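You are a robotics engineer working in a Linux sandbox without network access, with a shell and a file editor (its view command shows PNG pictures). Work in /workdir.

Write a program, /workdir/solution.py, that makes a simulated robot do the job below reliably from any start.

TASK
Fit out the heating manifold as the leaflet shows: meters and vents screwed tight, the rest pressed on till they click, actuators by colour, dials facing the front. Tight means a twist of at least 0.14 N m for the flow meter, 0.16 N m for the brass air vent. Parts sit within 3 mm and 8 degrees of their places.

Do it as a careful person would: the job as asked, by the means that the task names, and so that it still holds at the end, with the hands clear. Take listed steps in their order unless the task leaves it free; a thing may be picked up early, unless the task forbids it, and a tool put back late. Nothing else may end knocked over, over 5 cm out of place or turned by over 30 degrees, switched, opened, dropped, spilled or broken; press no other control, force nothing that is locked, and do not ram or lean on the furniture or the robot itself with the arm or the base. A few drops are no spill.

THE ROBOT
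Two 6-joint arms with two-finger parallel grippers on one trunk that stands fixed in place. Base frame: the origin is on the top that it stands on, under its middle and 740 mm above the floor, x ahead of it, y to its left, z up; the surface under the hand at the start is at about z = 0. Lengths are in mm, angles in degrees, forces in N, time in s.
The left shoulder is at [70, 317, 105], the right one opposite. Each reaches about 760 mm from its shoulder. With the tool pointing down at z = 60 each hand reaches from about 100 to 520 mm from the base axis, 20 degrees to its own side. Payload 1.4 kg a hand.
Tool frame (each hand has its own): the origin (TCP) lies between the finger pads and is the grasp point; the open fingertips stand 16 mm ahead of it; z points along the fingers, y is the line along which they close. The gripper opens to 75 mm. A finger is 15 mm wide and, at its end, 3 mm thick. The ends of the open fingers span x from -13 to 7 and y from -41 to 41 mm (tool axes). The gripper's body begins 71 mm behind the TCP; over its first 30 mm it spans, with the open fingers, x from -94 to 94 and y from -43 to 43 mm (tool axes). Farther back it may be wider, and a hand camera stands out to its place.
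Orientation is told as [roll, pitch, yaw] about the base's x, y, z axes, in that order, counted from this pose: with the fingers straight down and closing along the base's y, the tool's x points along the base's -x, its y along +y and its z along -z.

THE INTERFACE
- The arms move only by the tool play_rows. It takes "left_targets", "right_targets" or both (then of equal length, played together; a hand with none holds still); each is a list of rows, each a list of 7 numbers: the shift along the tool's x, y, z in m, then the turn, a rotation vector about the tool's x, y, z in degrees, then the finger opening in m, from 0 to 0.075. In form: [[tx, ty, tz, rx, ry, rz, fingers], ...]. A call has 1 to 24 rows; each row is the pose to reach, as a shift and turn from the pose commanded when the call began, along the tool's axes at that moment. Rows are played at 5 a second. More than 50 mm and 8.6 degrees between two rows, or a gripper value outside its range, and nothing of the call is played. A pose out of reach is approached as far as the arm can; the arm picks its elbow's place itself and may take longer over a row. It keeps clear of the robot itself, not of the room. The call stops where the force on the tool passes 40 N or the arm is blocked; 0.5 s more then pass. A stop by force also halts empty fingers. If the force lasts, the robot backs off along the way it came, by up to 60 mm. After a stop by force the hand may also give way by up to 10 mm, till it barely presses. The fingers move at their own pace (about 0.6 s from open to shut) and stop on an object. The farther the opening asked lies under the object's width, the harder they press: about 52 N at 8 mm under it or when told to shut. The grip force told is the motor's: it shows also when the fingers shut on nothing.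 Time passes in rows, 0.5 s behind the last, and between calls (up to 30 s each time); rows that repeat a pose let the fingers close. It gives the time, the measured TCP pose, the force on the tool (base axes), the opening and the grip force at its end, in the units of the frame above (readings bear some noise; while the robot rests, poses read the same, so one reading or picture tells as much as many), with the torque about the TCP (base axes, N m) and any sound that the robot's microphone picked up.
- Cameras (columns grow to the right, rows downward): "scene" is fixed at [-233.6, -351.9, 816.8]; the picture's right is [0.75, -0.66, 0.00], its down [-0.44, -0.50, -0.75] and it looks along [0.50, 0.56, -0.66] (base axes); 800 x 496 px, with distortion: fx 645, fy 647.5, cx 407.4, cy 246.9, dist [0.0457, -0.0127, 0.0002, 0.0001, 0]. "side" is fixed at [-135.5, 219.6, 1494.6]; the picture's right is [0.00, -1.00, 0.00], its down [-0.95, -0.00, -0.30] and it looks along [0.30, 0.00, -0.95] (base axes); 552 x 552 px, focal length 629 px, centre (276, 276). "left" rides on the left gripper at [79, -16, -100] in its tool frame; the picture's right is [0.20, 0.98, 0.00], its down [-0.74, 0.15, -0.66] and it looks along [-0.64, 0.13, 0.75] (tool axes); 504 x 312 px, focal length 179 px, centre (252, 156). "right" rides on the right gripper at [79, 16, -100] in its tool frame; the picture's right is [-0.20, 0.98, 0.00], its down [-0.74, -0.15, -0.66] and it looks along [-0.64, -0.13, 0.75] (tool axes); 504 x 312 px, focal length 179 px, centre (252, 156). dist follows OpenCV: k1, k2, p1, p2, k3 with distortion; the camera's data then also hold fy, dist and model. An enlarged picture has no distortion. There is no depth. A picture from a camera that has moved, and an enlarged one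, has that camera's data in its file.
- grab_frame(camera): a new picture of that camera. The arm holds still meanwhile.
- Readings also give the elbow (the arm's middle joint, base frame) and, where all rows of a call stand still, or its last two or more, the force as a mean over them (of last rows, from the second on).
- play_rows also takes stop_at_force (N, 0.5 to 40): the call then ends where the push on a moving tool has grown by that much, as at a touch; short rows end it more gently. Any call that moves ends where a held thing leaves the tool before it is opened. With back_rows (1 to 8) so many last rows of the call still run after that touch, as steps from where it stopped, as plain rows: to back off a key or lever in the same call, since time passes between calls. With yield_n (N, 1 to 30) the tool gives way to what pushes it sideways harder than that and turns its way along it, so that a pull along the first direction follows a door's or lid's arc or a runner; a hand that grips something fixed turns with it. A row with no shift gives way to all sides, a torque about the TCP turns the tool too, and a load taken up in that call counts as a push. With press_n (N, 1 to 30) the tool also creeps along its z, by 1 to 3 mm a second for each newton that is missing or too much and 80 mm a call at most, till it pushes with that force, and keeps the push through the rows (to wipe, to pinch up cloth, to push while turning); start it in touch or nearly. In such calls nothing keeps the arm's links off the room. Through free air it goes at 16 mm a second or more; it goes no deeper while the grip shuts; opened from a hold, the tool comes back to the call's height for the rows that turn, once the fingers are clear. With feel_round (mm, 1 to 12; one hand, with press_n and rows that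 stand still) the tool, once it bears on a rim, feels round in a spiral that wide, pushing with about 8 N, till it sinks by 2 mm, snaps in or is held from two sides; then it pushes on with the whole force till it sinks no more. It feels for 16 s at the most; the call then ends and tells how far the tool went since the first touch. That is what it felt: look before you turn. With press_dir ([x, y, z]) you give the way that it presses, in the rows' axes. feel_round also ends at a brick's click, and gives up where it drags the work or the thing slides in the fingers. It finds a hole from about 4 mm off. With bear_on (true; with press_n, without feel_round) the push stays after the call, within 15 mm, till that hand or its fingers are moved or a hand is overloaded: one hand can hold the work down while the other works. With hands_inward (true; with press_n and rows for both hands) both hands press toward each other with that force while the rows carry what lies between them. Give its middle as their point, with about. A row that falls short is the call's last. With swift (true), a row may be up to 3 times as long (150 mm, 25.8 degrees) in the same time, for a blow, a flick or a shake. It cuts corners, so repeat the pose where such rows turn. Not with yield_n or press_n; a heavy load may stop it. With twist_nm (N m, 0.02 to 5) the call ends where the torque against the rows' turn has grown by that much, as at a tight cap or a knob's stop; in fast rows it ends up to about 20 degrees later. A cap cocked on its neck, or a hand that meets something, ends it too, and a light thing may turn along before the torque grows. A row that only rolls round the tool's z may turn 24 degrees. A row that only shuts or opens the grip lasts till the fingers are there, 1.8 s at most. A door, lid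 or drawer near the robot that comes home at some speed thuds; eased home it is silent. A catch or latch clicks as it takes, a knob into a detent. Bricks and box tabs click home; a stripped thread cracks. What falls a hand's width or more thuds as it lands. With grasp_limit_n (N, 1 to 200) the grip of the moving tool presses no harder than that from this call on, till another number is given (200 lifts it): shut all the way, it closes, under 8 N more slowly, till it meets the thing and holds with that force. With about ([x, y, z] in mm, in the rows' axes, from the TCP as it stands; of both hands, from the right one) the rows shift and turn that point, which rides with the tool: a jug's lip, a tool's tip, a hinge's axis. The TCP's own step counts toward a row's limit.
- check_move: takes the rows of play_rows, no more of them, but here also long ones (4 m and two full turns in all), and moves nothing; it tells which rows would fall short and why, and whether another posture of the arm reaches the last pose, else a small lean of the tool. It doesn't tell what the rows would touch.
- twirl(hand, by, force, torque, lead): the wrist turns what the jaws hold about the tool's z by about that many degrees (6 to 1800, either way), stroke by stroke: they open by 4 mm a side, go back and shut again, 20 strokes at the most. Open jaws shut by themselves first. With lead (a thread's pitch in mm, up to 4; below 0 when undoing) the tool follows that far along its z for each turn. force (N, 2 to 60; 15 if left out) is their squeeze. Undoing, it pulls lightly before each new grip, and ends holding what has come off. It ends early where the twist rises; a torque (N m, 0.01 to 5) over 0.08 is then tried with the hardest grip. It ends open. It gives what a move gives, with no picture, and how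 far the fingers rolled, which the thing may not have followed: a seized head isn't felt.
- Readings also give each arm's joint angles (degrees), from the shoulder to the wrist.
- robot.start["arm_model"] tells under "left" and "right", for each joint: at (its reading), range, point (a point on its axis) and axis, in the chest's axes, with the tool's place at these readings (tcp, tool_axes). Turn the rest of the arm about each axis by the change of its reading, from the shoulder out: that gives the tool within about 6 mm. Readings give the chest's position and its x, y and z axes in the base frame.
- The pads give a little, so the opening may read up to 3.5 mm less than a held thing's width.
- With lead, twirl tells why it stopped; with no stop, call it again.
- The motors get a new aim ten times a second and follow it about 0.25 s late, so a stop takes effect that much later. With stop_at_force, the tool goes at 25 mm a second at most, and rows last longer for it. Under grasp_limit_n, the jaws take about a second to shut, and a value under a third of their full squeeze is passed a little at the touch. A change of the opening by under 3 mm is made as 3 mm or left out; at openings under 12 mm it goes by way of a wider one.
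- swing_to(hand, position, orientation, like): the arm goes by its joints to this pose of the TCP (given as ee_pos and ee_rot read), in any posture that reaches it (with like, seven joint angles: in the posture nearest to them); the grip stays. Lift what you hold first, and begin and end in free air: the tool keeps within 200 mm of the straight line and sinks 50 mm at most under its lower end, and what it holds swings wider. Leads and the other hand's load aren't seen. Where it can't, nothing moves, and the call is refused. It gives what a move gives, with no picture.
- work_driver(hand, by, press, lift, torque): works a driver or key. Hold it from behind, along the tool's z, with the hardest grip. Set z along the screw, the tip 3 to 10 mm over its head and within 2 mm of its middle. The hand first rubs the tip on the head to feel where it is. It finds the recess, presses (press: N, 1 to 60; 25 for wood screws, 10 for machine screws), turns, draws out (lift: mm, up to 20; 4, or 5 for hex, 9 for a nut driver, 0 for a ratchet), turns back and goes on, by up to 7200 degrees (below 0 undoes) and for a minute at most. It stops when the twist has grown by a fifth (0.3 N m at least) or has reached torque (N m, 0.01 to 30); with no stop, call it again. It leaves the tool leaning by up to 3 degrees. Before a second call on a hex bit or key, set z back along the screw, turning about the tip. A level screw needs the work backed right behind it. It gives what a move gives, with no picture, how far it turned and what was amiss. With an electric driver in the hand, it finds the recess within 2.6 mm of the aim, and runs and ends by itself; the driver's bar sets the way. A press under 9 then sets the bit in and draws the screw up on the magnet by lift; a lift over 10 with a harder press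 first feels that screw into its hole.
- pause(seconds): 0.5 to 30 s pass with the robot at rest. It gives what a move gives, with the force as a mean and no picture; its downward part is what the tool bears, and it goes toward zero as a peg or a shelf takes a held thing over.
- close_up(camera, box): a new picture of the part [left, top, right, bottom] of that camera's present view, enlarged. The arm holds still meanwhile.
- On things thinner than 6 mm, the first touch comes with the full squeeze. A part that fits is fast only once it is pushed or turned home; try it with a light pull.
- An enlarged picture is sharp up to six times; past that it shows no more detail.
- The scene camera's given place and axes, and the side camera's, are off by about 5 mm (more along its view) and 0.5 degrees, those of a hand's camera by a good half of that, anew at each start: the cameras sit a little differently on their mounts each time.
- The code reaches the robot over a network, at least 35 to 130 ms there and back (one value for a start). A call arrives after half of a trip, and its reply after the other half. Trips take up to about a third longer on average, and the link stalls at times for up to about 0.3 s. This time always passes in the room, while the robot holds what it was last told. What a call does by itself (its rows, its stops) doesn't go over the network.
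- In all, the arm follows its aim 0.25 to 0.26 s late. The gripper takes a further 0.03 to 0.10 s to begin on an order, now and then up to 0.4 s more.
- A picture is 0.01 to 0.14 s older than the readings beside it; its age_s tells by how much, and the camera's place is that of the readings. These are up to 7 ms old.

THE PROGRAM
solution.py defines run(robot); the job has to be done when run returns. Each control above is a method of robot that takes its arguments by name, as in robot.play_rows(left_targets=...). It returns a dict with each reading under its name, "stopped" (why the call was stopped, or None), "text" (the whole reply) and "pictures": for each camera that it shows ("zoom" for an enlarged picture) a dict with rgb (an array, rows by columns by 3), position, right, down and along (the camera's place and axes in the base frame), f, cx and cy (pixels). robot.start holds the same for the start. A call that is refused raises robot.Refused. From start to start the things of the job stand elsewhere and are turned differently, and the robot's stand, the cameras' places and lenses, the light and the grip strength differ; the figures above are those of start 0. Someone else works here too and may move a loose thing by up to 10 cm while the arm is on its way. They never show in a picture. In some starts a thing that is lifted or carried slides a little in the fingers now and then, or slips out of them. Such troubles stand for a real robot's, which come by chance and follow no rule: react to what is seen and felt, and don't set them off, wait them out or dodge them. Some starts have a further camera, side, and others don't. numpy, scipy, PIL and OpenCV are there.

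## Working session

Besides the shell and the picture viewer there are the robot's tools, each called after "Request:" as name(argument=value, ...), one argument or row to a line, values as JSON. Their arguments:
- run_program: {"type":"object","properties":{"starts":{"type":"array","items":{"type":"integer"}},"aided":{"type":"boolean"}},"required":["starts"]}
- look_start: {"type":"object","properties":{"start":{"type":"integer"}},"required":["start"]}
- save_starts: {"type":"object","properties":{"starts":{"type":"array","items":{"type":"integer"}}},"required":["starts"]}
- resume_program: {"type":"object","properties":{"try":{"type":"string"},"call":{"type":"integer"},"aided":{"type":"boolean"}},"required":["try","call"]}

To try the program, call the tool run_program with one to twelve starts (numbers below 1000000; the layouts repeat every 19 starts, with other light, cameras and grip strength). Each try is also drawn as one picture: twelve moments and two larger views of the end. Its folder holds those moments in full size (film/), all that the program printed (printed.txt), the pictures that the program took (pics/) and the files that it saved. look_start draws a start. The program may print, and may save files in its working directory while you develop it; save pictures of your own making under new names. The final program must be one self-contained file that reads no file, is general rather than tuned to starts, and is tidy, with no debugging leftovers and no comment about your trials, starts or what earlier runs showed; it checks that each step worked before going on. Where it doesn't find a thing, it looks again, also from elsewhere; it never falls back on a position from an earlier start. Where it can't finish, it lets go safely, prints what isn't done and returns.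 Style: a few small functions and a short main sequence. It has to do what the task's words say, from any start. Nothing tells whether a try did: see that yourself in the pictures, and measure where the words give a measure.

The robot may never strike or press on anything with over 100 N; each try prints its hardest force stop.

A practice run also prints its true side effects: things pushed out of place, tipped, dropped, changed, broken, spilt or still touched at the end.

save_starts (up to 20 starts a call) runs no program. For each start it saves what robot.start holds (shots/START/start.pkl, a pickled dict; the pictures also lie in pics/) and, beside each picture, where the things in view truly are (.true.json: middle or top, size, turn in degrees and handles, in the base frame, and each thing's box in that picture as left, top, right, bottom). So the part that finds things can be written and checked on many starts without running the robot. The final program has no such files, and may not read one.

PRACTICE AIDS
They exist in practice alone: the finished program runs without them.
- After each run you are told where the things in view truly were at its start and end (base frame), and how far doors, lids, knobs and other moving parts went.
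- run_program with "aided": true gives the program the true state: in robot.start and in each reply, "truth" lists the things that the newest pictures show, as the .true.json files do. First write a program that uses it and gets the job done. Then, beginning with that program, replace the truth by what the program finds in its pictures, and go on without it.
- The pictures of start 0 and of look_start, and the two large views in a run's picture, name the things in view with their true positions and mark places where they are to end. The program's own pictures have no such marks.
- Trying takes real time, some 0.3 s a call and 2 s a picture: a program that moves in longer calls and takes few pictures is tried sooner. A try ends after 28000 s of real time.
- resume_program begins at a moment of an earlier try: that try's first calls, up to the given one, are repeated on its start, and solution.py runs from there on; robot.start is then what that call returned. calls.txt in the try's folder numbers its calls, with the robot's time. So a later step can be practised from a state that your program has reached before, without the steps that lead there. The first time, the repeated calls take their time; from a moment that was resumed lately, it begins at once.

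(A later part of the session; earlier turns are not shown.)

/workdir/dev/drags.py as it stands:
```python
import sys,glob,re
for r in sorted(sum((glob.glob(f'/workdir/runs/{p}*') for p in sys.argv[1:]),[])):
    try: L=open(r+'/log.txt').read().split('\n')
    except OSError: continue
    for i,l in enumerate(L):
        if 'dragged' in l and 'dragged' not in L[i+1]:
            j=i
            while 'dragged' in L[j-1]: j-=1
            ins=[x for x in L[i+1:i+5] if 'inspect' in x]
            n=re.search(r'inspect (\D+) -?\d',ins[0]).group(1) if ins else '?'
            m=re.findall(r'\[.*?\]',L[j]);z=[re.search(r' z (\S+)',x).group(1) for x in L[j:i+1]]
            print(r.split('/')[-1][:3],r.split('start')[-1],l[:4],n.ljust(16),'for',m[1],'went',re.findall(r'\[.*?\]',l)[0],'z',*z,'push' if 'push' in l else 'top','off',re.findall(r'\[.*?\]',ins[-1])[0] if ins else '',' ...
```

```bash
cd /workdir; cat src/h_work.py
```

```text
from g_plan import *
# ---------------------------------------------------------------- looking closely


def about(point, T):
    """The motion T as made about a point."""
    return shift(*point) @ T @ shift(*-point)


def any_pose(arm, part, starts, offsets, spread, things=()):
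    """Like refine, for a part in close pictures, from poses that differ widely; each is tried at some offsets."""
    whole, trial, tries = arm.look(), Thing(part.lifted_solids if part is arm.held else part.solids), []
    for trial.T in starts:
        scores = rate_poses(whole, trial, offsets @ trial.T, 2, whole.gripper, 3)
        tries.append((scores.max(), offsets[scores.argmax()] @ trial.T))
    tries = [part.T] + [T for _, T in sorted(tries, key=lambda t: -t[0])[:400] if has_room(part, T, things)][:30]
    view, others, fits = arm.zoom(apply(np.array(tries), part.points).reshape(-1, 3)), [*things, *whole.gripper], []
    for trial.T in tries:
        trial.T, support = refine([view], trial, [5, 4, 3, 2, 1.5, 1, 0.7], spread, others)
        fits.append((support * len(outline(trial, view.T[:3, 3], 2, others)[0]) ** 0.5, trial.T, support))
    snap("any " + part.name, view, [Thing(trial.solids, max(fits, key=lambda fit: fit[0])[1])], others)  # DBG
    return max(fits, key=lambda fit: fit[0])[1:]


def tumbled(part):
    """A part turned in all ways, with the middle of its bulk at the origin."""
    return pose(Rotation.random(2500 if part.kind == "dial" else 400, random_state=0).as_matrix()) @ shift(*-part.bulk)


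def loose_fits(bench, arm, part, whole):
    """Fits of a loose part to close pictures, with the support that each has to spare: first as it was,
    then in any of its rests, then leaning in any way."""
    things, seen = bench.visible(part), Thing(part.solids, part.T)
    others = [*things, *whole.gripper]
    turn = 0 if all_round(part, part.T) else 180 if part.kind == "dial" and abs(part.T[2, 0]) > 0.9 else 20
    x, y, yaw = grid(range(-12, 13, 2), range(-12, 13, 2), range(-turn, turn + 1, 5))
    poses = shift(x, y) @ about(apply(part.T, part.bulk), rz(yaw)) @ part.T
    seen.T = poses[(rate_poses(whole, seen, poses, 2, others, 3) - np.hypot(x, y) / 400 - 0.02 * (abs(yaw) > 20)).argmax()]
    view = arm.zoom(seen.corners())
    T, support = refine([view], seen, [4, 3, 2, 1, 0.7], [4, 4, 2.5, 0.3, 0.3, 8], others)
    snap("inspect " + part.name, view, [Thing(part.solids, T)], others)  # DBG
    yield T, support - (0.3 if racked(part.T) else 0.4)
    resting = np.concatenate([rz(np.arange(0, 360, 6)) @ T @ shift(*-part.bulk) for T in RESTS[part.kind]])
    place, offsets = apply(part.T, part.bulk), shift(*grid(*[np.arange(-38.5, 39, 3.5)] * 2))
    for turns, tilt in () if racked(part.T) else ((resting, 0.3), (tumbled(part), 12)):
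        heights = -apply(turns, part.points)[..., 2].min(1)
        x, y = (place + np.outer(heights - place[2], unit(whole.T[:3, 3] - place)))[:, :2].T
        T, support = any_pose(arm, part, shift(x, y, heights) @ turns, offsets, [4, 4, 3, tilt, tilt, 12], things)
        yield T, support - 0.5


def coloured_like(bench, view, part, T):
    """Of the loose parts of a part's kind, the one whose colour a view shows at a pose."""
    twins = [twin for twin in bench.parts if twin.kind == part.kind and not twin.seated]
    others = [thing for thing in bench.visible(part) if thing not in twins or norm(thing.T[:3, 3] - T[:3, 3]) > 30]
    gains = [colour_evidence(view, Thing(part_solids(twin.kind, twin.colour), T), others)[0] + 25 * (twin is part) for twin in twins]
    log("  colours", *[f"{t.colour}{'*' * (t is part)} {g:.0f}" for t, g in zip(twins, gains)]) if part.colour else 0  # DBG
    return twins[np.argmax(gains)]


def inspect(bench, arm, part):
    """Fits a loose part's pose to close pictures, and tells whether it has hardly changed.

    If they don't show the part, it is lost; once it is found again, a poorer fit will do.
    """
    whole, likeness = arm.look(), []
    for T, spare in loose_fits(bench, arm, part, whole):
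        likeness.append(np.divide(*colour_evidence(whole, Thing(part.solids, T), bench.visible(part))))
        moved, turned = norm(apply(T, part.middle) - part.centre()), norm(to_twist(T @ inv(part.T))[3:])
        log("  inspect", part.name, spare, likeness[-1], apply(T, part.middle) - part.centre(), to_twist(T @ inv(part.T))[3:])  # DBG
        if spare + 0.1 * part.doubted > 0 and (likeness[-1] > 0 or racked(T) or spare > 0.15 and moved < 20):
            twin = coloured_like(bench, whole, part, T)
            twin.T, twin.doubted = T, False
            if twin is not part:
                break
            return moved < 9 and turned < 13
        if len(likeness) == 2 and max(likeness) < 0:
            break
    raise Lost(f"the {part.name} is not where it was")


def see_held(arm):
    """Fits the held part's pose in the fingers to close pictures."""
    part, tool = arm.held, arm.tool()
    others, whole = [arm.gripper()], arm.look()
    x, z, pitch = grid(range(-8, 9, 2), range(-8, 13, 2), range(-28, 29, 4))
    poses = tool @ shift(x, 0, z) @ about(np.array([0, 0, 6.0]), ry(pitch)) @ arm.hold
    rates = rate_poses(whole, Thing(part.lifted_solids, part.T), poses, 1.5, others, 3) - np.sqrt(x ** 2 + z ** 2 + pitch ** 2 / 4) / 120
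    guesses = np.array([part.T, poses[np.where(pitch == 0, rates, -9).argmax()], poses[rates.argmax()]])
    view = arm.zoom(apply(guesses, part.points).reshape(-1, 3))
    fits = [refine([view], Thing(part.lifted_solids, T), [3, 2, 1, 0.7], [2, 1.5, 2, 1.5, 4, 1.5], others, tool) for T in guesses]
    T, support = max(fits, key=lambda fit: fit[1] - angle_between(fit[0][:3, 2], part.T[:3, 2]) / 100)
    log("  held", support, to_twist(inv(tool) @ T @ inv(arm.hold)), "of", *[f[1] for f in fits], pitch[rates.argmax()])  # DBG
    snap("held " + part.name, view, [Thing(part.lifted_solids, T)], others)  # DBG
    if support > 0.35:
        part.T, arm.hold = T, inv(tool) @ T
    elif not arm.grasp.by_wall:
        x, z = grid(*[range(-12, 13, 3)] * 2)
        starts = shift(*apply(part.T, part.bulk)) @ tumbled(part)
        T, support = any_pose(arm, part, starts, tool @ shift(x, 0, z) @ inv(tool), [4, 4, 4, 12, 12, 12])
        log("  held anyhow", support, to_twist(inv(tool) @ T @ inv(arm.hold)))  # DBG
        if support > 0.6:
            part.T, arm.hold = T, inv(tool) @ T
            raise Setback(f"the {part.name} has turned in the fingers")


def see_seat(bench, arm, seat):
    """Corrects the arm's place by close pictures of the manifold round a seat."""
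    views = [arm.zoom(seat[:3, 3] + box((-50, 0, 50), (-70, 0, 70), (-15, 25)), 0), arm.look()]
    others = [arm.gripper(), *(part for part in bench.parts if part.seated or part is arm.held)]
    T, support = refine(views, bench.manifold, [5, 3, 2, 1, 0.7], [4, 4, 4, 0.4, 0.4, 0.4], others)
    log("  seat", support, apply(T @ inv(bench.manifold.T), seat[:3, 3]) - seat[:3, 3])  # DBG
    snap("seat", views[0], [Thing(bench.manifold.solids, T)], others)  # DBG
    if support < 0.4:
        raise Setback("the manifold is not seen well")
    arm.local = bench.manifold.T @ inv(T) @ arm.local
    arm.take(arm.reply)


def look_at(bench, part, sides=(UP,)):
    """Takes a hand camera to where it sees a part closely from one of some sides; gives that arm."""
    point, choices = apply(part.T, part.bulk), []
    for arm in bench.arms:
        pool = bench.lookouts(arm)
        eyes, distance = arm.camera(pool)[:, :3, 3], in_sight(arm, pool, point + box(*[(-20, 20)] * 3)).mean(1)
        _, free = cast(bench.visible(part) + bench.placed(POSTS), point, eyes)
        worth = np.exp(12 * (unit(eyes - point) @ unit(np.array(sides)).T).max(1)) / np.maximum(distance, 150) * np.where(free > distance, 1, 0.1)
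        choices.append((worth.max(), arm, pool[worth.argmax()]))
    worth, arm, q = max(choices, key=lambda choice: choice[0])
    if not worth:
        raise Setback(f"the {part.name} can't be seen")
    bench.travel(arm, q)
    return arm


def see_stem(bench, dial):
    """Looks from the side at a dial that leans on something, as it hides its stem from above."""
    arm = look_at(bench, dial, [0.8 * UP + side * dial.T[:3, 0] for side in (1, -1)])
    roll, pitch = grid(range(-30, 31, 3), (-8, 0, 8))
    starts = dial.T @ about(dial.bulk, rx(roll) @ ry(pitch))
    T, support = any_pose(arm, dial, starts, shift(*grid(*[range(-9, 10, 3)] * 2)), [4, 4, 3, 8, 8, 8], bench.visible(dial))
    log("  stem", support, to_twist(shift(*-dial.bulk) @ inv(dial.T) @ T @ shift(*dial.bulk)), "lean", angle_between(T[:3, 2], UP))  # DBG
    if support > 0.45:
        dial.T = T


def search(bench, part, near):
    """Looks for a part and its neighbours round a place, then all over the bench, and has a close look at what is like it."""
    for arm in bench.arms:
        arm.grip(75)
    x, y = np.mgrid[-160:161:20, -160:161:20]
    views, part.T, part.doubted = [], None, False
    for points, most, count in ((np.dstack([x + near[0], y + near[1], 0 * x + 10]), 4, 2), (cells(bench, 10, 12), 14, 8)):
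        tour(bench, points, views, most, 1)
        locate_anew(bench, views, points)
        part.T = None
        found = sightings(bench, views, cache(partial(top_view, bench, views)), part, 4 + count)
        for _, part.T in sorted(found, key=lambda entry: -entry[0])[:count]:
            log("  maybe", part.name, part.centre().round(), _)  # DBG
            with suppress(Setback):
                inspect(bench, look_at(bench, part), part)
                part.doubted = True
                return
        part.T = None


# ---------------------------------------------------------------- moving the parts


class Lost(Setback):
    """The part in work is not where it was thought to be."""


def close_on(arm, part, grasp, T):
    """Brings the open fingers round a part along the tool, and grips it."""
    back = max(BACK, lift_of(part, part.T) - 15)
    arm.way_out = T @ shift(z=-back)
    arm.settle(T @ shift(z=12 - back), arm.way_out, 1.2)
    arm.line(T, 4)
    log("   at", to_twist(inv(T) @ arm.tool()))  # DBG
    if (inv(T) @ arm.tool())[2, 3] < -9:
        raise (Setback if part.seated else Lost)("the fingers are held up")
    arm.grip(0)
    log("  grip", arm.width, "for", grasp.width, arm.reply[arm.name + "_grasp_force"])  # DBG
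    if not -6 < arm.width - grasp.width < 3:
        raise (Setback if part.seated and arm.width > 5 else Lost)(f"the fingers missed the {part.name}")
    arm.held, arm.hold, arm.grasp, arm.taken_at = part, inv(T) @ part.T, grasp, T


def release(arm):
    """Lets go of the held part where it is and takes the fingers away."""
    part, arm.held = arm.held, None
    T = arm.tool()
    arm.grip(opening_for(arm.grasp.width, part.T))
    arm.way_out = T @ shift(z=-max(BACK, lift_of(part, part.T) - 15))
    arm.withdraw()


def pick(bench, part, arm, grasp, T):
    tool = inv(part.T) @ T
    arm.grip(roomy_opening(bench, arm, part, grasp, T))
    bench.travel(arm, arm.reaching(T @ shift(z=-BACK - 5)))
    if not inspect(bench, arm, part):
        return
    T, lift = part.T @ tool, lift_of(part, part.T)
    close_on(arm, part, grasp, T)
    arm.way_out = shift(z=lift) @ T if lift else arm.way_out
    arm.withdraw()


def shove(bench, part, arm, T, move):
    """Shoves a part over the table with the shut fingers, which press a little if they are set on its top."""
    bench.bad_poses.append(T)
    arm.grip(0, 10)
    bench.travel(arm, arm.reaching(T @ shift(z=-BACK)))
    before, on_top = part.centre(), apply(T, (0, 0, 16))[2] > part.centre()[2]
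    if not inspect(bench, arm, part):
        return bench.bad_poses.pop()
    T = shift(*(part.centre() - before)) @ T
    arm.way_out = T @ shift(z=-BACK)
    arm.settle(T @ shift(z=-8), T @ shift(z=-22), 1.5)
    arm.line(T, 3)
    pressing = dict(press_n=4, press_dir=(-T[2, :3]).tolist()) if on_top else {}
    arm.play([arm.aim] * (1 + 9 * on_top), **pressing)
    start = apply(arm.tool(), arm.point())
    log("  set on", start - apply(T, arm.point()), arm.reply[arm.name + "_ft_force"], arm.reply["text"][:300] if on_top else "")  # DBG
    for beyond in (0, 15, 30):
        arm.line(shift(*beyond * unit(move[:2, 3])) @ move @ T, 4.5, **pressing)
        gone = apply(arm.tool(), arm.point()) - start
        log("  dragged", gone, "for", move[:3, 3], "z", arm.tool()[2, 3] - T[2, 3], "top" if on_top else "push", arm.reply[arm.name + "_ft_force"])  # DBG
        if norm(gone[:2] - move[:2, 3]) < 13:
            break
    part.T, arm.lead = shift(*0.85 * gone[:2]) @ part.T, np.zeros(6)
    arm.rest() if on_top else arm.play([arm.q])
    arm.way_out = shift(z=8) @ arm.tool() @ shift(z=-BACK)
    arm.withdraw()
    inspect(bench, arm, part)


def set_down(bench, arm, P):
    part, T = arm.held, P @ inv(arm.hold)
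    bench.bad_poses.append(T)
    bench.travel(arm, arm.reaching(T @ shift(z=-BACK)))
    see_held(arm)
    T = P @ inv(arm.hold)
    arm.way_out = T @ shift(z=-BACK)
    arm.settle(shift(z=10) @ T, shift(z=22) @ T, 2)
    arm.line(shift(z=-2.5) @ T, 3)
    log("  down", to_twist(inv(P) @ part.T))  # DBG
    if height(part, P) > 9:
        raise Setback(f"something lies under the {part.name}")
    bench.bad_poses.pop()
    part.T = shift(*(part.T - P)[:2, 3]) @ P
    release(arm)


def put_back(bench, arm):
    """Leaves the held part where it was taken."""
    T = shift(z=3) @ arm.taken_at
    above = shift(z=25) @ T if racked(T @ arm.hold) else T @ shift(z=-BACK)
    bench.travel(arm, arm.reaching(above))
    arm.settle(between(above, T, 10)[0], above, 2)
    arm.line(T, 3)
    arm.held.T = arm.taken_at @ inv(arm.grasp.tool)
    release(arm)


def height(part, seat):
    return part.T[2, 3] - seat[2, 3]


def on_axis(part, seat, rise=0):
    """The pose of a part at a height over its seat, with the turn that it has."""
    return shift(z=rise) @ seat @ rz(heading((inv(seat) @ part.T)[:3, 0]))


def press(arm, seat, forces):
    """Presses the held part down with each force in turn for as long as it sinks, till it clicks."""
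    part, lead = arm.held, arm.lead
    T = on_axis(part, seat) @ inv(arm.hold)
    for force in forces:
        before = np.inf
        while not arm.clicked() and -8 < height(part, seat) < before - 3:
            before, arm.lead = height(part, seat), lead + arm.strain(force)
            arm.line(shift(z=before - 5) @ T, 3)
            log("   push", force, (part.T - seat)[:3, 3], arm.reply[arm.name + "_ft_force"])  # DBG
    arm.lead = lead
    arm.line(shift(z=height(part, seat)) @ T, 4)


def put_on(bench, arm, seat):
    """Lines the held part up over its seat and lowers it till it is engaged."""
    part, edges = arm.held, EDGES[arm.held.kind]

    def above(rise):
        return shift(z=rise) @ seat @ inv(arm.hold)

    bench.bad_poses.append(above(0))
    bench.travel(arm, arm.reaching(above(lift_of(part, seat)), arm.point()))
    for nudge in (0, 1, -1, 2, -2):
        arm.way_out = above(lift_of(part, seat))
        arm.settle(above(edges[0] + 10), above(edges[0] + 22), 8)
        arm.lead = arm.aim - arm.q
        see_seat(bench, arm, seat)
        see_held(arm)
        aside = shift(*nudge * 1.2 * unit((arm.camera() - seat)[:2, 3]))
        for edge in edges:
            arm.settle(aside @ above(edge + 4), aside @ above(edge + 16), 0.6)
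            arm.line(aside @ above(edge - 10), 3)
            log("  lowered", (part.T - seat)[:3, 3], "tilt", angle_between(part.T[:3, 2], UP), arm.reply[arm.name + "_ft_force"])  # DBG
            if height(part, seat) > edge - 4:
                break
        if part.kind in THREADED:
            part.seated = thread_caught(bench, arm, seat)
        else:
            press(arm, seat, (0, 4, 7))
            log("  rests", (part.T - seat)[:3, 3])  # DBG
            part.seated = arm.clicked() or -4 < height(part, seat) < edges[-1] - 3.2
        if part.seated:
            return bench.bad_poses.clear()
        arm.withdraw()
    raise Setback(f"the {part.name} does not go on")


# ---------------------------------------------------------------- fastening

TIGHT, TURNING_GRIP = 0.22, dict(meter=44, vent=25)


def free_arc(bench, arm, seat):
    """How far the hand can turn the held part on its seat, either way from where it is."""
    grasp = Grasp(inv(arm.hold), arm.grasp.width)
    free = eases(bench, arm, arm.held, [on_axis(arm.held, seat)], [grasp], lifted=False)[0, 0]
    free = free > min(3, free[0] - 1)
    return [15 * sign * np.argmin(np.r_[free[::sign][sign > 0:][:12], False]) for sign in (1, -1)]


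def swivel(arm, seat, T, start, end, **options):
    """Takes the tool along an arc about a seat's axis; the angles count from the pose T."""
    angles = np.linspace(start, end, int(abs(end - start) / 7) + 2)[1:]
    return arm.follow(about(seat[:3, 3], rz(angles)) @ T, **options)


def thread_caught(bench, arm, seat):
    """Gives a lowered part its first turn, and tries it with a light pull."""
    part = arm.held
    swivel(arm, seat, arm.tool(arm.aim - arm.lead), 0, max(free_arc(bench, arm, seat)[1], -120))
    T, before = on_axis(part, seat, EDGES[part.kind][0]) @ inv(arm.hold), height(part, seat)
    log("  turned", (part.T - seat)[:3, 3], arm.reply[arm.name + "_wrist_torque"])  # DBG
    arm.way_out = shift(z=25) @ T
    arm.line(shift(z=14) @ T, 3)
    caught = height(part, seat) - before < 3.5
    log("  pulled", height(part, seat) - before, arm.reply[arm.name + "_ft_force"])  # DBG
    if caught:
        arm.line(T, 4)
    return caught


def regrasp(bench, part, seat):
    """Grips a part that is on its seat from above."""
    grasps = [grasp for grasp in GRASPS[part.kind] if grasp.steep and not grasp.cost]
    ease = np.array([eases(bench, arm, part, [part.T], grasps, lifted=False)[0] for arm in bench.arms])
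    k, g, spin = np.unravel_index(ease.argmax(), ease.shape)
    take_seated(bench, bench.arms[k], part, grasps[g], part.T @ spins(part)[spin] @ grasps[g].tool)
    return bench.arms[k]


def take_seated(bench, arm, part, grasp, T):
    bench.bad_poses.append(T)
    arm.grip(roomy_opening(bench, arm, part, grasp, T))
    bench.travel(arm, arm.reaching(T @ shift(z=-max(BACK, lift_of(part, part.T) - 15))))
    see_seat(bench, arm, part.T)
    close_on(arm, part, grasp, T)
    bench.bad_poses.pop()


def tighten(bench, arm, seat):
    """Screws the held part down, stroke by stroke, till two strokes running end at the twist that makes it tight."""
    part, angle, stops = arm.held, 0, 0
    start, end = free_arc(bench, arm, seat)
    start, end = min(start, max(end, -60) + 135), max(end, min(start, 60) - 135)
    T = on_axis(part, seat, 4) @ inv(arm.hold)
    log("  arc", start, end)  # DBG
    for _ in range(2400 // max(start - end, 30)):
        arm.held = None
        arm.grip(arm.grasp.width + 10)
        swivel(arm, seat, T, angle, start)
        log("   back", to_twist(inv(about(seat[:3, 3], rz(start)) @ T) @ arm.tool()))  # DBG
        arm.grip(0, TURNING_GRIP[part.kind])
        if arm.width < arm.grasp.width - 6:
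            raise Lost(f"the {part.name} has left its port")
        arm.held = part
        stops = stops + 1 if swivel(arm, seat, T, start, end, twist_nm=TIGHT) else 0
        angle = heading((arm.tool() @ inv(T))[:3, 0])
        log("   stroke", _, stops, angle, arm.width, arm.reply[arm.name + "_wrist_torque"], arm.reply[arm.name + "_ft_force"])  # DBG
        if stops == 2:
            return
    raise Setback(f"the {part.name} does not get tight")


def turn_dial(bench, part, seat):
    """Turns a dial in its socket till it is as the seat has it; gives the arm that holds it then."""
    grasps = [grasp for grasp in GRASPS["dial"] if grasp.tool[2, 2] < -0.7 and not grasp.cost]
    by_faces = np.array([[grasp.width < 20] for grasp in grasps])
    for attempt in range(4):
        yaw, tries = heading((inv(seat) @ part.T)[:3, 0]), []
        for arm, end in product(bench.arms, (-yaw, 360 * np.sign(yaw) - yaw)):
            angles = np.linspace(0, end, 25)
            ease = np.minimum.accumulate(eases(bench, arm, part, part.T @ rz(angles), grasps, lifted=False))
            worth = np.minimum(ease, 5) * 100 + ease * 3 + 30 * by_faces - abs(end - angles)[:, None, None] - abs(end) / 20
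            worth[-1] += 40 + 100 * attempt
            k, g, spin = np.unravel_index(worth.argmax(), worth.shape)
            tries.append((worth.max(), arm, grasps[g], spins(part)[spin], angles[k], k == 24))
        _, arm, grasp, spin, angle, arrived = max(tries, key=lambda t: t[0])
        log("  turn dial", yaw, angle, _, GRASPS["dial"].index(grasp))  # DBG
        T = part.T @ spin @ grasp.tool
        take_seated(bench, arm, part, grasp, T)
        swivel(arm, seat, T, 0, angle, twist_nm=0.3)
        log("  turned", to_twist(inv(seat) @ part.T))  # DBG
        if arrived:
            return arm
        leave_seated(arm, seat)
    raise Setback("the dial can't be turned to the front")


def leave_seated(arm, seat):
    part = arm.held
    part.T = on_axis(part, seat, np.clip(height(part, seat), 0, 8))
    release(arm)


def fasten(bench, part, seat):
    """Screws or presses home a part that is on its seat."""
    arm = next((arm for arm in bench.arms if arm.held), None)
    if arm and (part.kind == "dial" or not (arm.grasp.steep or arm.clicked())):
        arm = leave_seated(arm, seat)
    arm = arm or (turn_dial(bench, part, seat) if part.kind == "dial" else regrasp(bench, part, seat))
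    if part.kind in THREADED:
        tighten(bench, arm, seat)
    else:
        press(arm, seat, (10, 17, 23, 28, 32))
    leave_seated(arm, seat)
    if part.kind == "dial" and not faces_front(bench, part, seat):
        raise Setback("the dial does not face the front")
    if stands_high(bench, arm, part, seat) if part.kind in THREADED else not arm.clicked():
        raise Setback(f"the {part.name} is not home")
    part.T, part.fitted = on_axis(part, seat), True


def stands_high(bench, arm, part, seat):
    """Whether a close picture shows a part well above its seat."""
    see_seat(bench, arm, seat)
    part.T = on_axis(part, seat)
    view, others = arm.zoom(part.corners()), [*bench.visible(part), arm.gripper()]
    T, support = refine([view], part, [4, 3, 2, 1, 0.7], [0.7, 0.7, 4, 1, 1, 6], others)
    log("  check", part.name, support, to_twist(inv(seat) @ T))  # DBG
    snap("check " + part.name, view, [Thing(part.solids, T)], others)  # DBG
    return support > 0.55 and T[2, 3] - seat[2, 3] > 3.5


def faces_front(bench, dial, seat):
    """Looks at a dial in its socket from the front, and tells whether its printed side is turned straight there."""
    arm = look_at(bench, dial, [2 * UP - seat[:3, 0]])
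    see_seat(bench, arm, seat)
    view, others, level = arm.zoom(dial.corners(), 16), [bench.manifold, arm.gripper()], shift(z=height(dial, seat)) @ seat
    T, _ = max((refine([view], Thing(dial.solids, level @ rz(yaw)), [4, 3, 2, 1, 0.7], [1, 1, 4, 1, 1, 15], others)
                for yaw in range(-80, 81, 20)), key=lambda fit: fit[1])
    y, z = np.mgrid[-12:12:0.4, 39:63:0.4]
    grey = sample(view.smooth, view.project(apply(T, np.dstack([0 * y - 7, y, z])))).mean(-1)
    printed, yaw = np.mean(grey < 0.8 * cv2.GaussianBlur(grey, (0, 0), 4)) > 0.015, heading((inv(seat) @ T)[:3, 0])
    log("  check dial", _, to_twist(inv(seat) @ T), "thought", heading((inv(seat) @ dial.T)[:3, 0]), "print", 100 * np.mean(grey < 0.8 * cv2.GaussianBlur(grey, (0, 0), 4)), "eye", apply(inv(seat), arm.camera()[:3, 3]).round() - (0, 0, 51))  # DBG
    snap("check dial", view, [Thing(dial.solids, T)], others)  # DBG
    dial.T = level @ rz(yaw + 180 * (abs(yaw) < 25 and not printed))
    return printed and abs(yaw) < 4.5


# ---------------------------------------------------------------- the job


def seats(bench):
    """What goes where, in the leaflet's order."""
    front, rear = (bench.manifold.T @ bar for bar in BARS)
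    return ([("meter", front @ shift(0, y, 86)) for y in PORTS]
            + [("collar", front @ shift(0, y, 83.2)) for y in PORTS]
            + [("vent", bar @ shift(0, VENT_Y, 86)) for bar in (front, rear)]
            + [(f"{colour} actuator", rear @ shift(0, y, 88.6)) for y, colour in zip(PORTS, bench.zones)]
            + [(f"{colour} handle", bar @ shift(0, VALVE_Y, 90.7) @ rz(90)) for colour, bar in (("blue", rear), ("red", front))]
            + [("dial", bar @ shift(0, DIAL_Y, 84.5)) for bar in (rear, front)])


def fetch(bench, part, seat):
    """Picks a part up, or first shoves it into the open."""
    if part.kind == "dial" and part.T[2, 2] > 0.7:
        see_stem(bench, part)
    ease, *plan = plan_pick(bench, part, seat)
    log(" pick", part.name, part.centre(), ease, plan[0].name, GRASPS[part.kind].index(plan[1]))  # DBG
    if ease < max(4 - 0.6 * len(bench.bad_poses), -1) and not lift_of(part, part.T):
        shove_ease, *shove_plan = plan_shove(bench, part)
        log(" drag", shove_ease)  # DBG
        if shove_ease > (-20 if ease < -1 else ease + 1):
            return shove(bench, part, *shove_plan)
    if ease < -1:
        raise Lost(f"the {part.name} is out of reach")
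    bench.bad_poses.append(plan[-1])
    pick(bench, part, *plan)
    bench.bad_poses.pop()


def deliver(bench, arm, seat):
    """Takes the held part to its seat, or to a place where it can be gripped better."""
    see_held(arm)
    takes = np.array([[20 if other is arm else -99] for other in bench.arms])
    ease, _, _, P = route(bench, arm.held, seat, [Grasp(inv(arm.hold), arm.grasp.width)], takes)
    log(" deliver", ease, P[:3, 3])  # DBG
    if ease < -2:
        put_back(bench, arm)
        raise Setback("the part sits badly in the fingers")
    (put_on if P[2, 3] > 75 else set_down)(bench, arm, P)


def recover(bench, part, seat, trouble):
    """Frees the hands after a setback, and looks for the part if it is lost."""
    lost = isinstance(trouble, Lost)
    for arm in bench.arms:
        with suppress(Setback):
            if arm.held and (arm.width < arm.grasp.width - 6 or "left the tool" in str(trouble)):
                arm.held, lost = None, True
            if arm.held and part.seated:
                leave_seated(arm, seat)
            if not arm.held and arm.way_out is not None and arm.opening < 1 < arm.width:
                arm.grip(min(arm.width + 12, 75))
            arm.withdraw()
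    if lost:
        part.seated = False
        log("  lost at", None if part.T is None else part.centre().round())  # DBG
        with suppress(Setback):
            search(bench, part, seat[:3, 3] if part.T is None else part.centre())


def install(bench, name, seat):
    """Gets one part onto its seat and fast; tells whether that worked."""
    spare = [part for part in bench.parts if part.name == name and not part.fitted]
    part, setbacks = max(spare, key=lambda part: -99 if part.T is None else pick_ease(bench, part, part.T)), 0
    part = next((p for p in spare if p.seated or any(a.held is p for a in bench.arms)), part)  # DBG
    log("==", name)  # DBG
    bench.sounds.clear()
    for _ in range(30):
        holder = next((arm for arm in bench.arms if arm.held), None)
        keep(name, bench)  # DBG
        try:
            if part.T is None:
                raise Lost(f"the {name} has not been seen")
            elif part.seated:
                fasten(bench, part, seat)
                return True
            elif holder:
                deliver(bench, holder, seat)
            else:
                fetch(bench, part, seat)
        except Setback as trouble:
            log("!! SETBACK", trouble)  # DBG
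            recover(bench, part, seat, trouble)
            setbacks += 1
            if setbacks > 10 or STATE.get('armed') is not None and setbacks > 4:  # DBG
                break  # DBG
            if setbacks > 10:
                break
    return False


def clear_hands(bench):
    """Leaves the hands empty and out of the way."""
    for arm in bench.arms:
        with suppress(Setback):
            if arm.held:
                put_back(bench, arm)
    for arm in bench.arms:
        with suppress(Setback):
            bench.park(arm)


def run(robot):
    bench = Bench(robot)
    try:
        survey(bench)
    except Setback as trouble:
        print(f"Nothing is fitted: {trouble}.")
        return
    todo = seats(bench)
    while todo and install(bench, *todo[0]):
        del todo[0]
    clear_hands(bench)
    print(f"Not fitted: {', '.join(name for name, _ in todo)}." if todo else "All parts are fitted.")
```

```bash
cd /workdir; python dev/drags.py 05 06 | cut -c1-200 | tail -60; diff old/src_ctx_1110/h_work.py src/h_work.py
```

```text
058 105 2120 yellow actuator  for [-33.7  28.3   0. ] went [-26.9  23.4 -10.1] z -9.04 push off [ 1.3 -3.  -0.8] 
058 105 2136 yellow actuator  for [-22.   38.1   0. ] went [-17.2  34.6   0.5] z -0.06 push off [ 0.5  0.3 -0.4] 
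058 105 2153 yellow actuator  for [  7.6 -43.3   0. ] went [  4.2 -31.9 -10.2] z -9.48 push off [-0.8 -3.  -0.7] 
058 105 2168 yellow actuator  for [-22.   38.1   0. ] went [-18.7  35.2  -0.1] z 1.38 push off [ 0.9  0.1 -0.6] 
058 105 2184 yellow actuator  for [-22.   38.1   0. ] went [-21.3  35.3  -0.3] z -1.15 push off [ 2.1 -1.7 -0.7] 
058 105 2198 yellow actuator  for [-33.7  28.3   0. ] went [-23.6  21.4 -10. ] z -8.96 push off [ 1.3 -1.4 -0.2] 
058 105 2215 yellow actuator  for [ 22.  -38.1   0. ] went [ 16.2 -26.5 -10.5] z -9.48 push off [-0.8  7.1  1.5] 
058 110  914 green actuator   for [-32.5  56.3   0. ] went [-31.1  53.7  -7.7] z -11.64 top off [ 21.9 -32.9   0.1] 
058 111  830 green actuator   for [114.   0.   0.] went [113.3  -1.6  -3.2] z -0.16 push off [-15.1 -25.4   2.2] 
058 111 1320 dial             for [ 98.7 -35.9   0. ] went [ 97.2 -34.1  -7.9] z -9.90 top off [-55.   12.6  27.2] LOST
058 111 1356 dial             for [ 98.7 -35.9   0. ] went [ 97.6 -32.9  -9.6] z -10.10 top off [-75.5  15.2  26.1] LOST
058 111 1391 dial             for [ 98.7 -35.9   0. ] went [ 98.6 -32.8 -10.2] z -10.41 top off [-47.9  29.7  -1.2] LOST
058 111 1426 dial             for [ 98.7 -35.9   0. ] went [ 97.9 -33.1  -8.8] z -9.83 top off [-69.4   5.2  25.9] LOST
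058 111 1460 dial             for [ 98.7 -35.9   0. ] went [ 97.5 -33.1  -9.3] z -10.38 top off [-0.6  1.3  1.6] 
058 96  855 green actuator   for [ 18.2 103.4   0. ] went [ 21.7 103.3  -5.5] z -8.33 top off [-1.5  1.4  0.8] 
059 96 1121 green actuator   for [-56.7 -47.6   0. ] went [-56.7 -44.4  -2.1] z -1.60 push off [-1.8 -1.9  0.6] 
059 96 1138 green actuator   for [  7.6 -43.3   0. ] went [  2.5 -36.9  -2.9] z -1.98 push off [-3.3 -6.1  0.8] 
060 105 1175 yellow actuator  for [69.5 25.3  0. ] went [67.5 27.6 -3.5] z -3.56 push off [ 7.5  4.5 -0.4] 
062 13 1465 dial             for [-98.7  35.9   0. ] went [-93.3  34.8 -13. ] z -20.13 top off [ 34.  -26.4   9.8] LOST
062 13 1935 dial             for [-98.7 -35.9   0. ] went [-92.8 -35.1 -10.7] z -17.40 top off [28.2 30.7  9.5] LOST
062 13 1994 dial             for [-105.    0.    0.] went [-99.5  -1.8 -11.2] z -18.73 top off [59.1 -6.1 -5.9] 
062 17  274 yellow actuator  for [33.7 28.3  0. ] went [32.4 24.9 -4.2] z -4.43 push off [-0.4 -1.5 -1.8] 
062 17  289 yellow actuator  for [22.  38.1  0. ] went [22.  33.7 -4.8] z -3.62 push off [0.2 0.2 0.8] 
062 17  304 yellow actuator  for [22.  38.1  0. ] went [20.1 36.1 -4.8] z -5.23 push off [ 6.5 16.2 -1.6] 
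062 2  335 yellow actuator  for [-22.   38.1   0. ] went [-21.8  35.8  -8.2] z -8.29 push off [ 0.8 -0.6 -1.7] 
062 2 1347 dial             for [ 22.  -38.1   0. ] went [ 29.  -45.8  -1.1] z -2.54 -2.52 push off [-11.3   0.1   0.9] 
063 11  816 purple actuator  for [22.  38.1  0. ] went [21.  39.4 -3.6] z -2.54 push off [  2.7 -11.7   0.3] 
063 11  830 purple actuator  for [-41.3  15.    0. ] went [-41.   10.6   2.2] z -1.05 push off [-3.7 -2.8 -0.5] 
063 11 1028 orange actuator  for [52.5 90.9  0. ] went [51.  85.1 -2.5] z -0.52 top off [24.3  3.5  4.1] LOST
064 200 1483 dial             for [  19.8 -112.3    0. ] went [  19.2 -112.6    9.5] z 10.33 push off [11.6  6.3  0.5] 
064 204  712 collar           for [11.3 64.   0. ] went [  3.2  66.2 -15.1] z -10.38 top off [  2.1 -34.1   4.8] 
064 204  729 collar           for [52.5 90.9  0. ] went [ 44.5  93.1 -12.9] z -12.47 top off [-34.  -44.    4.8] LOST
064 205  876 green actuator   for [69.5 25.3  0. ] went [64.3 26.  -2.7] z -3.68 push off [-16.2 -30.9  -0.9] 
064 205  893 green actuator   for [-80.4  67.5   0. ] went [-77.3  56.6  -2.7] z -4.09 top off [ 4.7 -3.4  2.4] 
065 0  260 yellow actuator  for [-80.4 -67.5   0. ] went [-77.8 -66.4 -20.1] z -16.65 top off [33.8 40.2 -3.5] LOST
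065 0  298 yellow actuator  for [-105.    0.    0.] went [-105.    -2.1  -31.3] z -29.14 top off [44.3 -3.4 -5.8] LOST
065 0  333 yellow actuator  for [-80.4 -67.5   0. ] went [-82.8 -62.6 -26.7] z -23.96 top off [ 9.2 47.5 -7.4] LOST
065 0  369 yellow actuator  for [-98.7 -35.9   0. ] went [-99.3 -35.2 -24.3] z -23.84 top off [29.9  4.  -4.7] LOST
065 0  896 dial             for [52.5 90.9  0. ] went [51.9 82.4  3.6] z -1.15 top off [-63.6 -33.7  25.4] LOST
065 0  948 dial             for [32.5 56.3  0. ] went [39.3 59.2 -3. ] z -11.82 -10.68 top off [-26.4 -37.    3.1] 
065 0  983 dial             for [80.4 67.5  0. ] went [ 79.8  66.3 -18.4] z -25.95 top off [ 2.1 12.6  0.7] 
065 0 1011 dial             for [11.3 64.   0. ] went [ 11.4  64.8 -20.3] z -22.76 top off [ -2.3 -58.8  -5.9] LOST
065 1  125 green actuator   for [ 18.2 103.4   0. ] went [ 17.8 101.5  -6.9] z -8.86 top off [ -6.4 -34.1  -2.9] 
065 1  350 purple actuator  for [65.  0.  0.] went [60.4  6.2 -5.1] z -7.06 top off [-40.1   0.9   2. ] 
065 1  538 orange actuator  for [41.3 15.   0. ] went [43.6 18.5  3.1] z 2.63 push off [-4.1 -8.8  1.4] 
065 1  552 orange actuator  for [ 22.  -38.1   0. ] went [ 22.4 -33.1   1.2] z 0.79 push off [-0.2  0.9  1. ] 
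065 1  567 orange actuator  for [-22.   38.1   0. ] went [-18.6  35.5  -8.7] z -7.16 push off [ 3.9 12.5 -0.9] 
065 3  609 dial             for [ 37.  -64.1   0. ] went [ 36.4 -60.6  -3. ] z -1.96 push off [-0.   0.7  1.3] 
065 3  673 dial             for [-98.7 -35.9   0. ] went [-96.6 -44.5  -0.1] z -2.85 -2.89 top off [0.6 0.4 0.1] 
065 3  858 dial             for [-56.7 -47.6   0. ] went [-53.1 -43.3  -3.4] z -3.60 push off [ 1.5  1.9 -0.1] 
065 4  327 yellow actuator  for [41.3 15.   0. ] went [38.2 12.5 -4.1] z -4.16 push off [-5.4 -2.4  0.4] 
065 4  341 yellow actuator  for [41.3 15.   0. ] went [37.7 11.5 -4.9] z -5.00 push off [-4.5 -5.5  0.5] 
065 4  506 purple actuator  for [41.3 15.   0. ] went [37.6 16.3 -4.2] z -4.95 push off [-3.8  0.2  1.4] 
065 4  521 purple actuator  for [ 22.  -38.1   0. ] went [ 19.  -37.4  -4.7] z -4.83 push off [3.6 5.4 0.4] 
065 4  535 purple actuator  for [ 41.3 -15.    0. ] went [ 38.6 -16.1  -3.3] z -2.97 push off [-0.8  2.3 -0.5] 
065 6  124 green actuator   for [ 41.3 -15.    0. ] went [ 41.  -20.4   0.9] z 0.58 push off [-1.7  0.3  1. ] 
065 6  180 green actuator   for [-18.2 103.4   0. ] went [-11.4  97.    1. ] z -0.70 top off [ 1.3 -1.3 -0.7] 
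065 7  751 dial             for [ 19.8 112.3   0. ] went [ 17.8 108.1  -3.9] z -3.43 push off [-8.3 15.4 -0.6] 
065 7  767 dial             for [ 12.8 -72.9   0. ] went [ 10.8 -69.7  -0.8] z -1.17 push off [0.2 1.  0.2] 
066 0  261 yellow actuator  for [-80.4 -67.5   0. ] went [-75.6 -73.   -1.4] z -0.56 0.26 top off [21.4 40.1 -5.5] LOST
30,34d29
< def stem_rate(view, dial, T, others):
<     """How well a view bears out a dial's stem alone, as its round head fits at any turn."""
<     return refine([view], Thing(dial.solids[3:], T), [1, 0.7], [0.5] * 6, [Thing(dial.solids[:3], T), *others], step=1)[1]
< 
< 
46d40
<     log("  stem rate", *[stem_rate(view, part, T @ about(part.bulk, rx(a)), others) for a in (0, 25, -25, 60)]) if part.kind == "dial" else 0  # DBG
100d93
<     log("  stem rate", *[stem_rate(view, part, T @ about(part.bulk, rx(a)), others) for a in (0, 25, -25, 60)]) if part.kind == "dial" else 0  # DBG
133c126
<         _, free = cast([*bench.visible(part), *POSTS], point, eyes)
---
>         _, free = cast(bench.visible(part) + bench.placed(POSTS), point, eyes)
229c222,224
<     arm.line(shift(z=-6 * on_top) @ T, 3)
---
>     arm.line(T, 3)
>     pressing = dict(press_n=4, press_dir=(-T[2, :3]).tolist()) if on_top else {}
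>     arm.play([arm.aim] * (1 + 9 * on_top), **pressing)
231,232c226,228
<     for beyond, depth in ((0, 6), (15, 5), (30, 4)):
<         arm.line(shift(*beyond * unit(move[:2, 3]), -depth * on_top) @ move @ T, 4)
---
>     log("  set on", start - apply(T, arm.point()), arm.reply[arm.name + "_ft_force"], arm.reply["text"][:300] if on_top else "")  # DBG
>     for beyond in (0, 15, 30):
>         arm.line(shift(*beyond * unit(move[:2, 3])) @ move @ T, 4.5, **pressing)
238c234
<     arm.play([arm.q])
---
>     arm.rest() if on_top else arm.play([arm.q])
470,471c466,467
<     T, support = max((refine([view], Thing(dial.solids, level @ rz(yaw)), [4, 3, 2, 1, 0.7], [1, 1, 4, 1, 1, 15], others)
<                       for yaw in range(-80, 81, 20)), key=lambda fit: fit[1])
---
>     T, _ = max((refine([view], Thing(dial.solids, level @ rz(yaw)), [4, 3, 2, 1, 0.7], [1, 1, 4, 1, 1, 15], others)
>                 for yaw in range(-80, 81, 20)), key=lambda fit: fit[1])
475c471
<     log("  check dial", support, to_twist(inv(seat) @ T), "thought", heading((inv(seat) @ dial.T)[:3, 0]), "print", 100 * np.mean(grey < 0.8 * cv2.GaussianBlur(grey, (0, 0), 4)), "eye", apply(inv(seat), arm.camera()[:3, 3]).round() - (0, 0, 51))  # DBG
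---
>     log("  check dial", _, to_twist(inv(seat) @ T), "thought", heading((inv(seat) @ dial.T)[:3, 0]), "print", 100 * np.mean(grey < 0.8 * cv2.GaussianBlur(grey, (0, 0), 4)), "eye", apply(inv(seat), arm.camera()[:3, 3]).round() - (0, 0, 51))  # DBG
```

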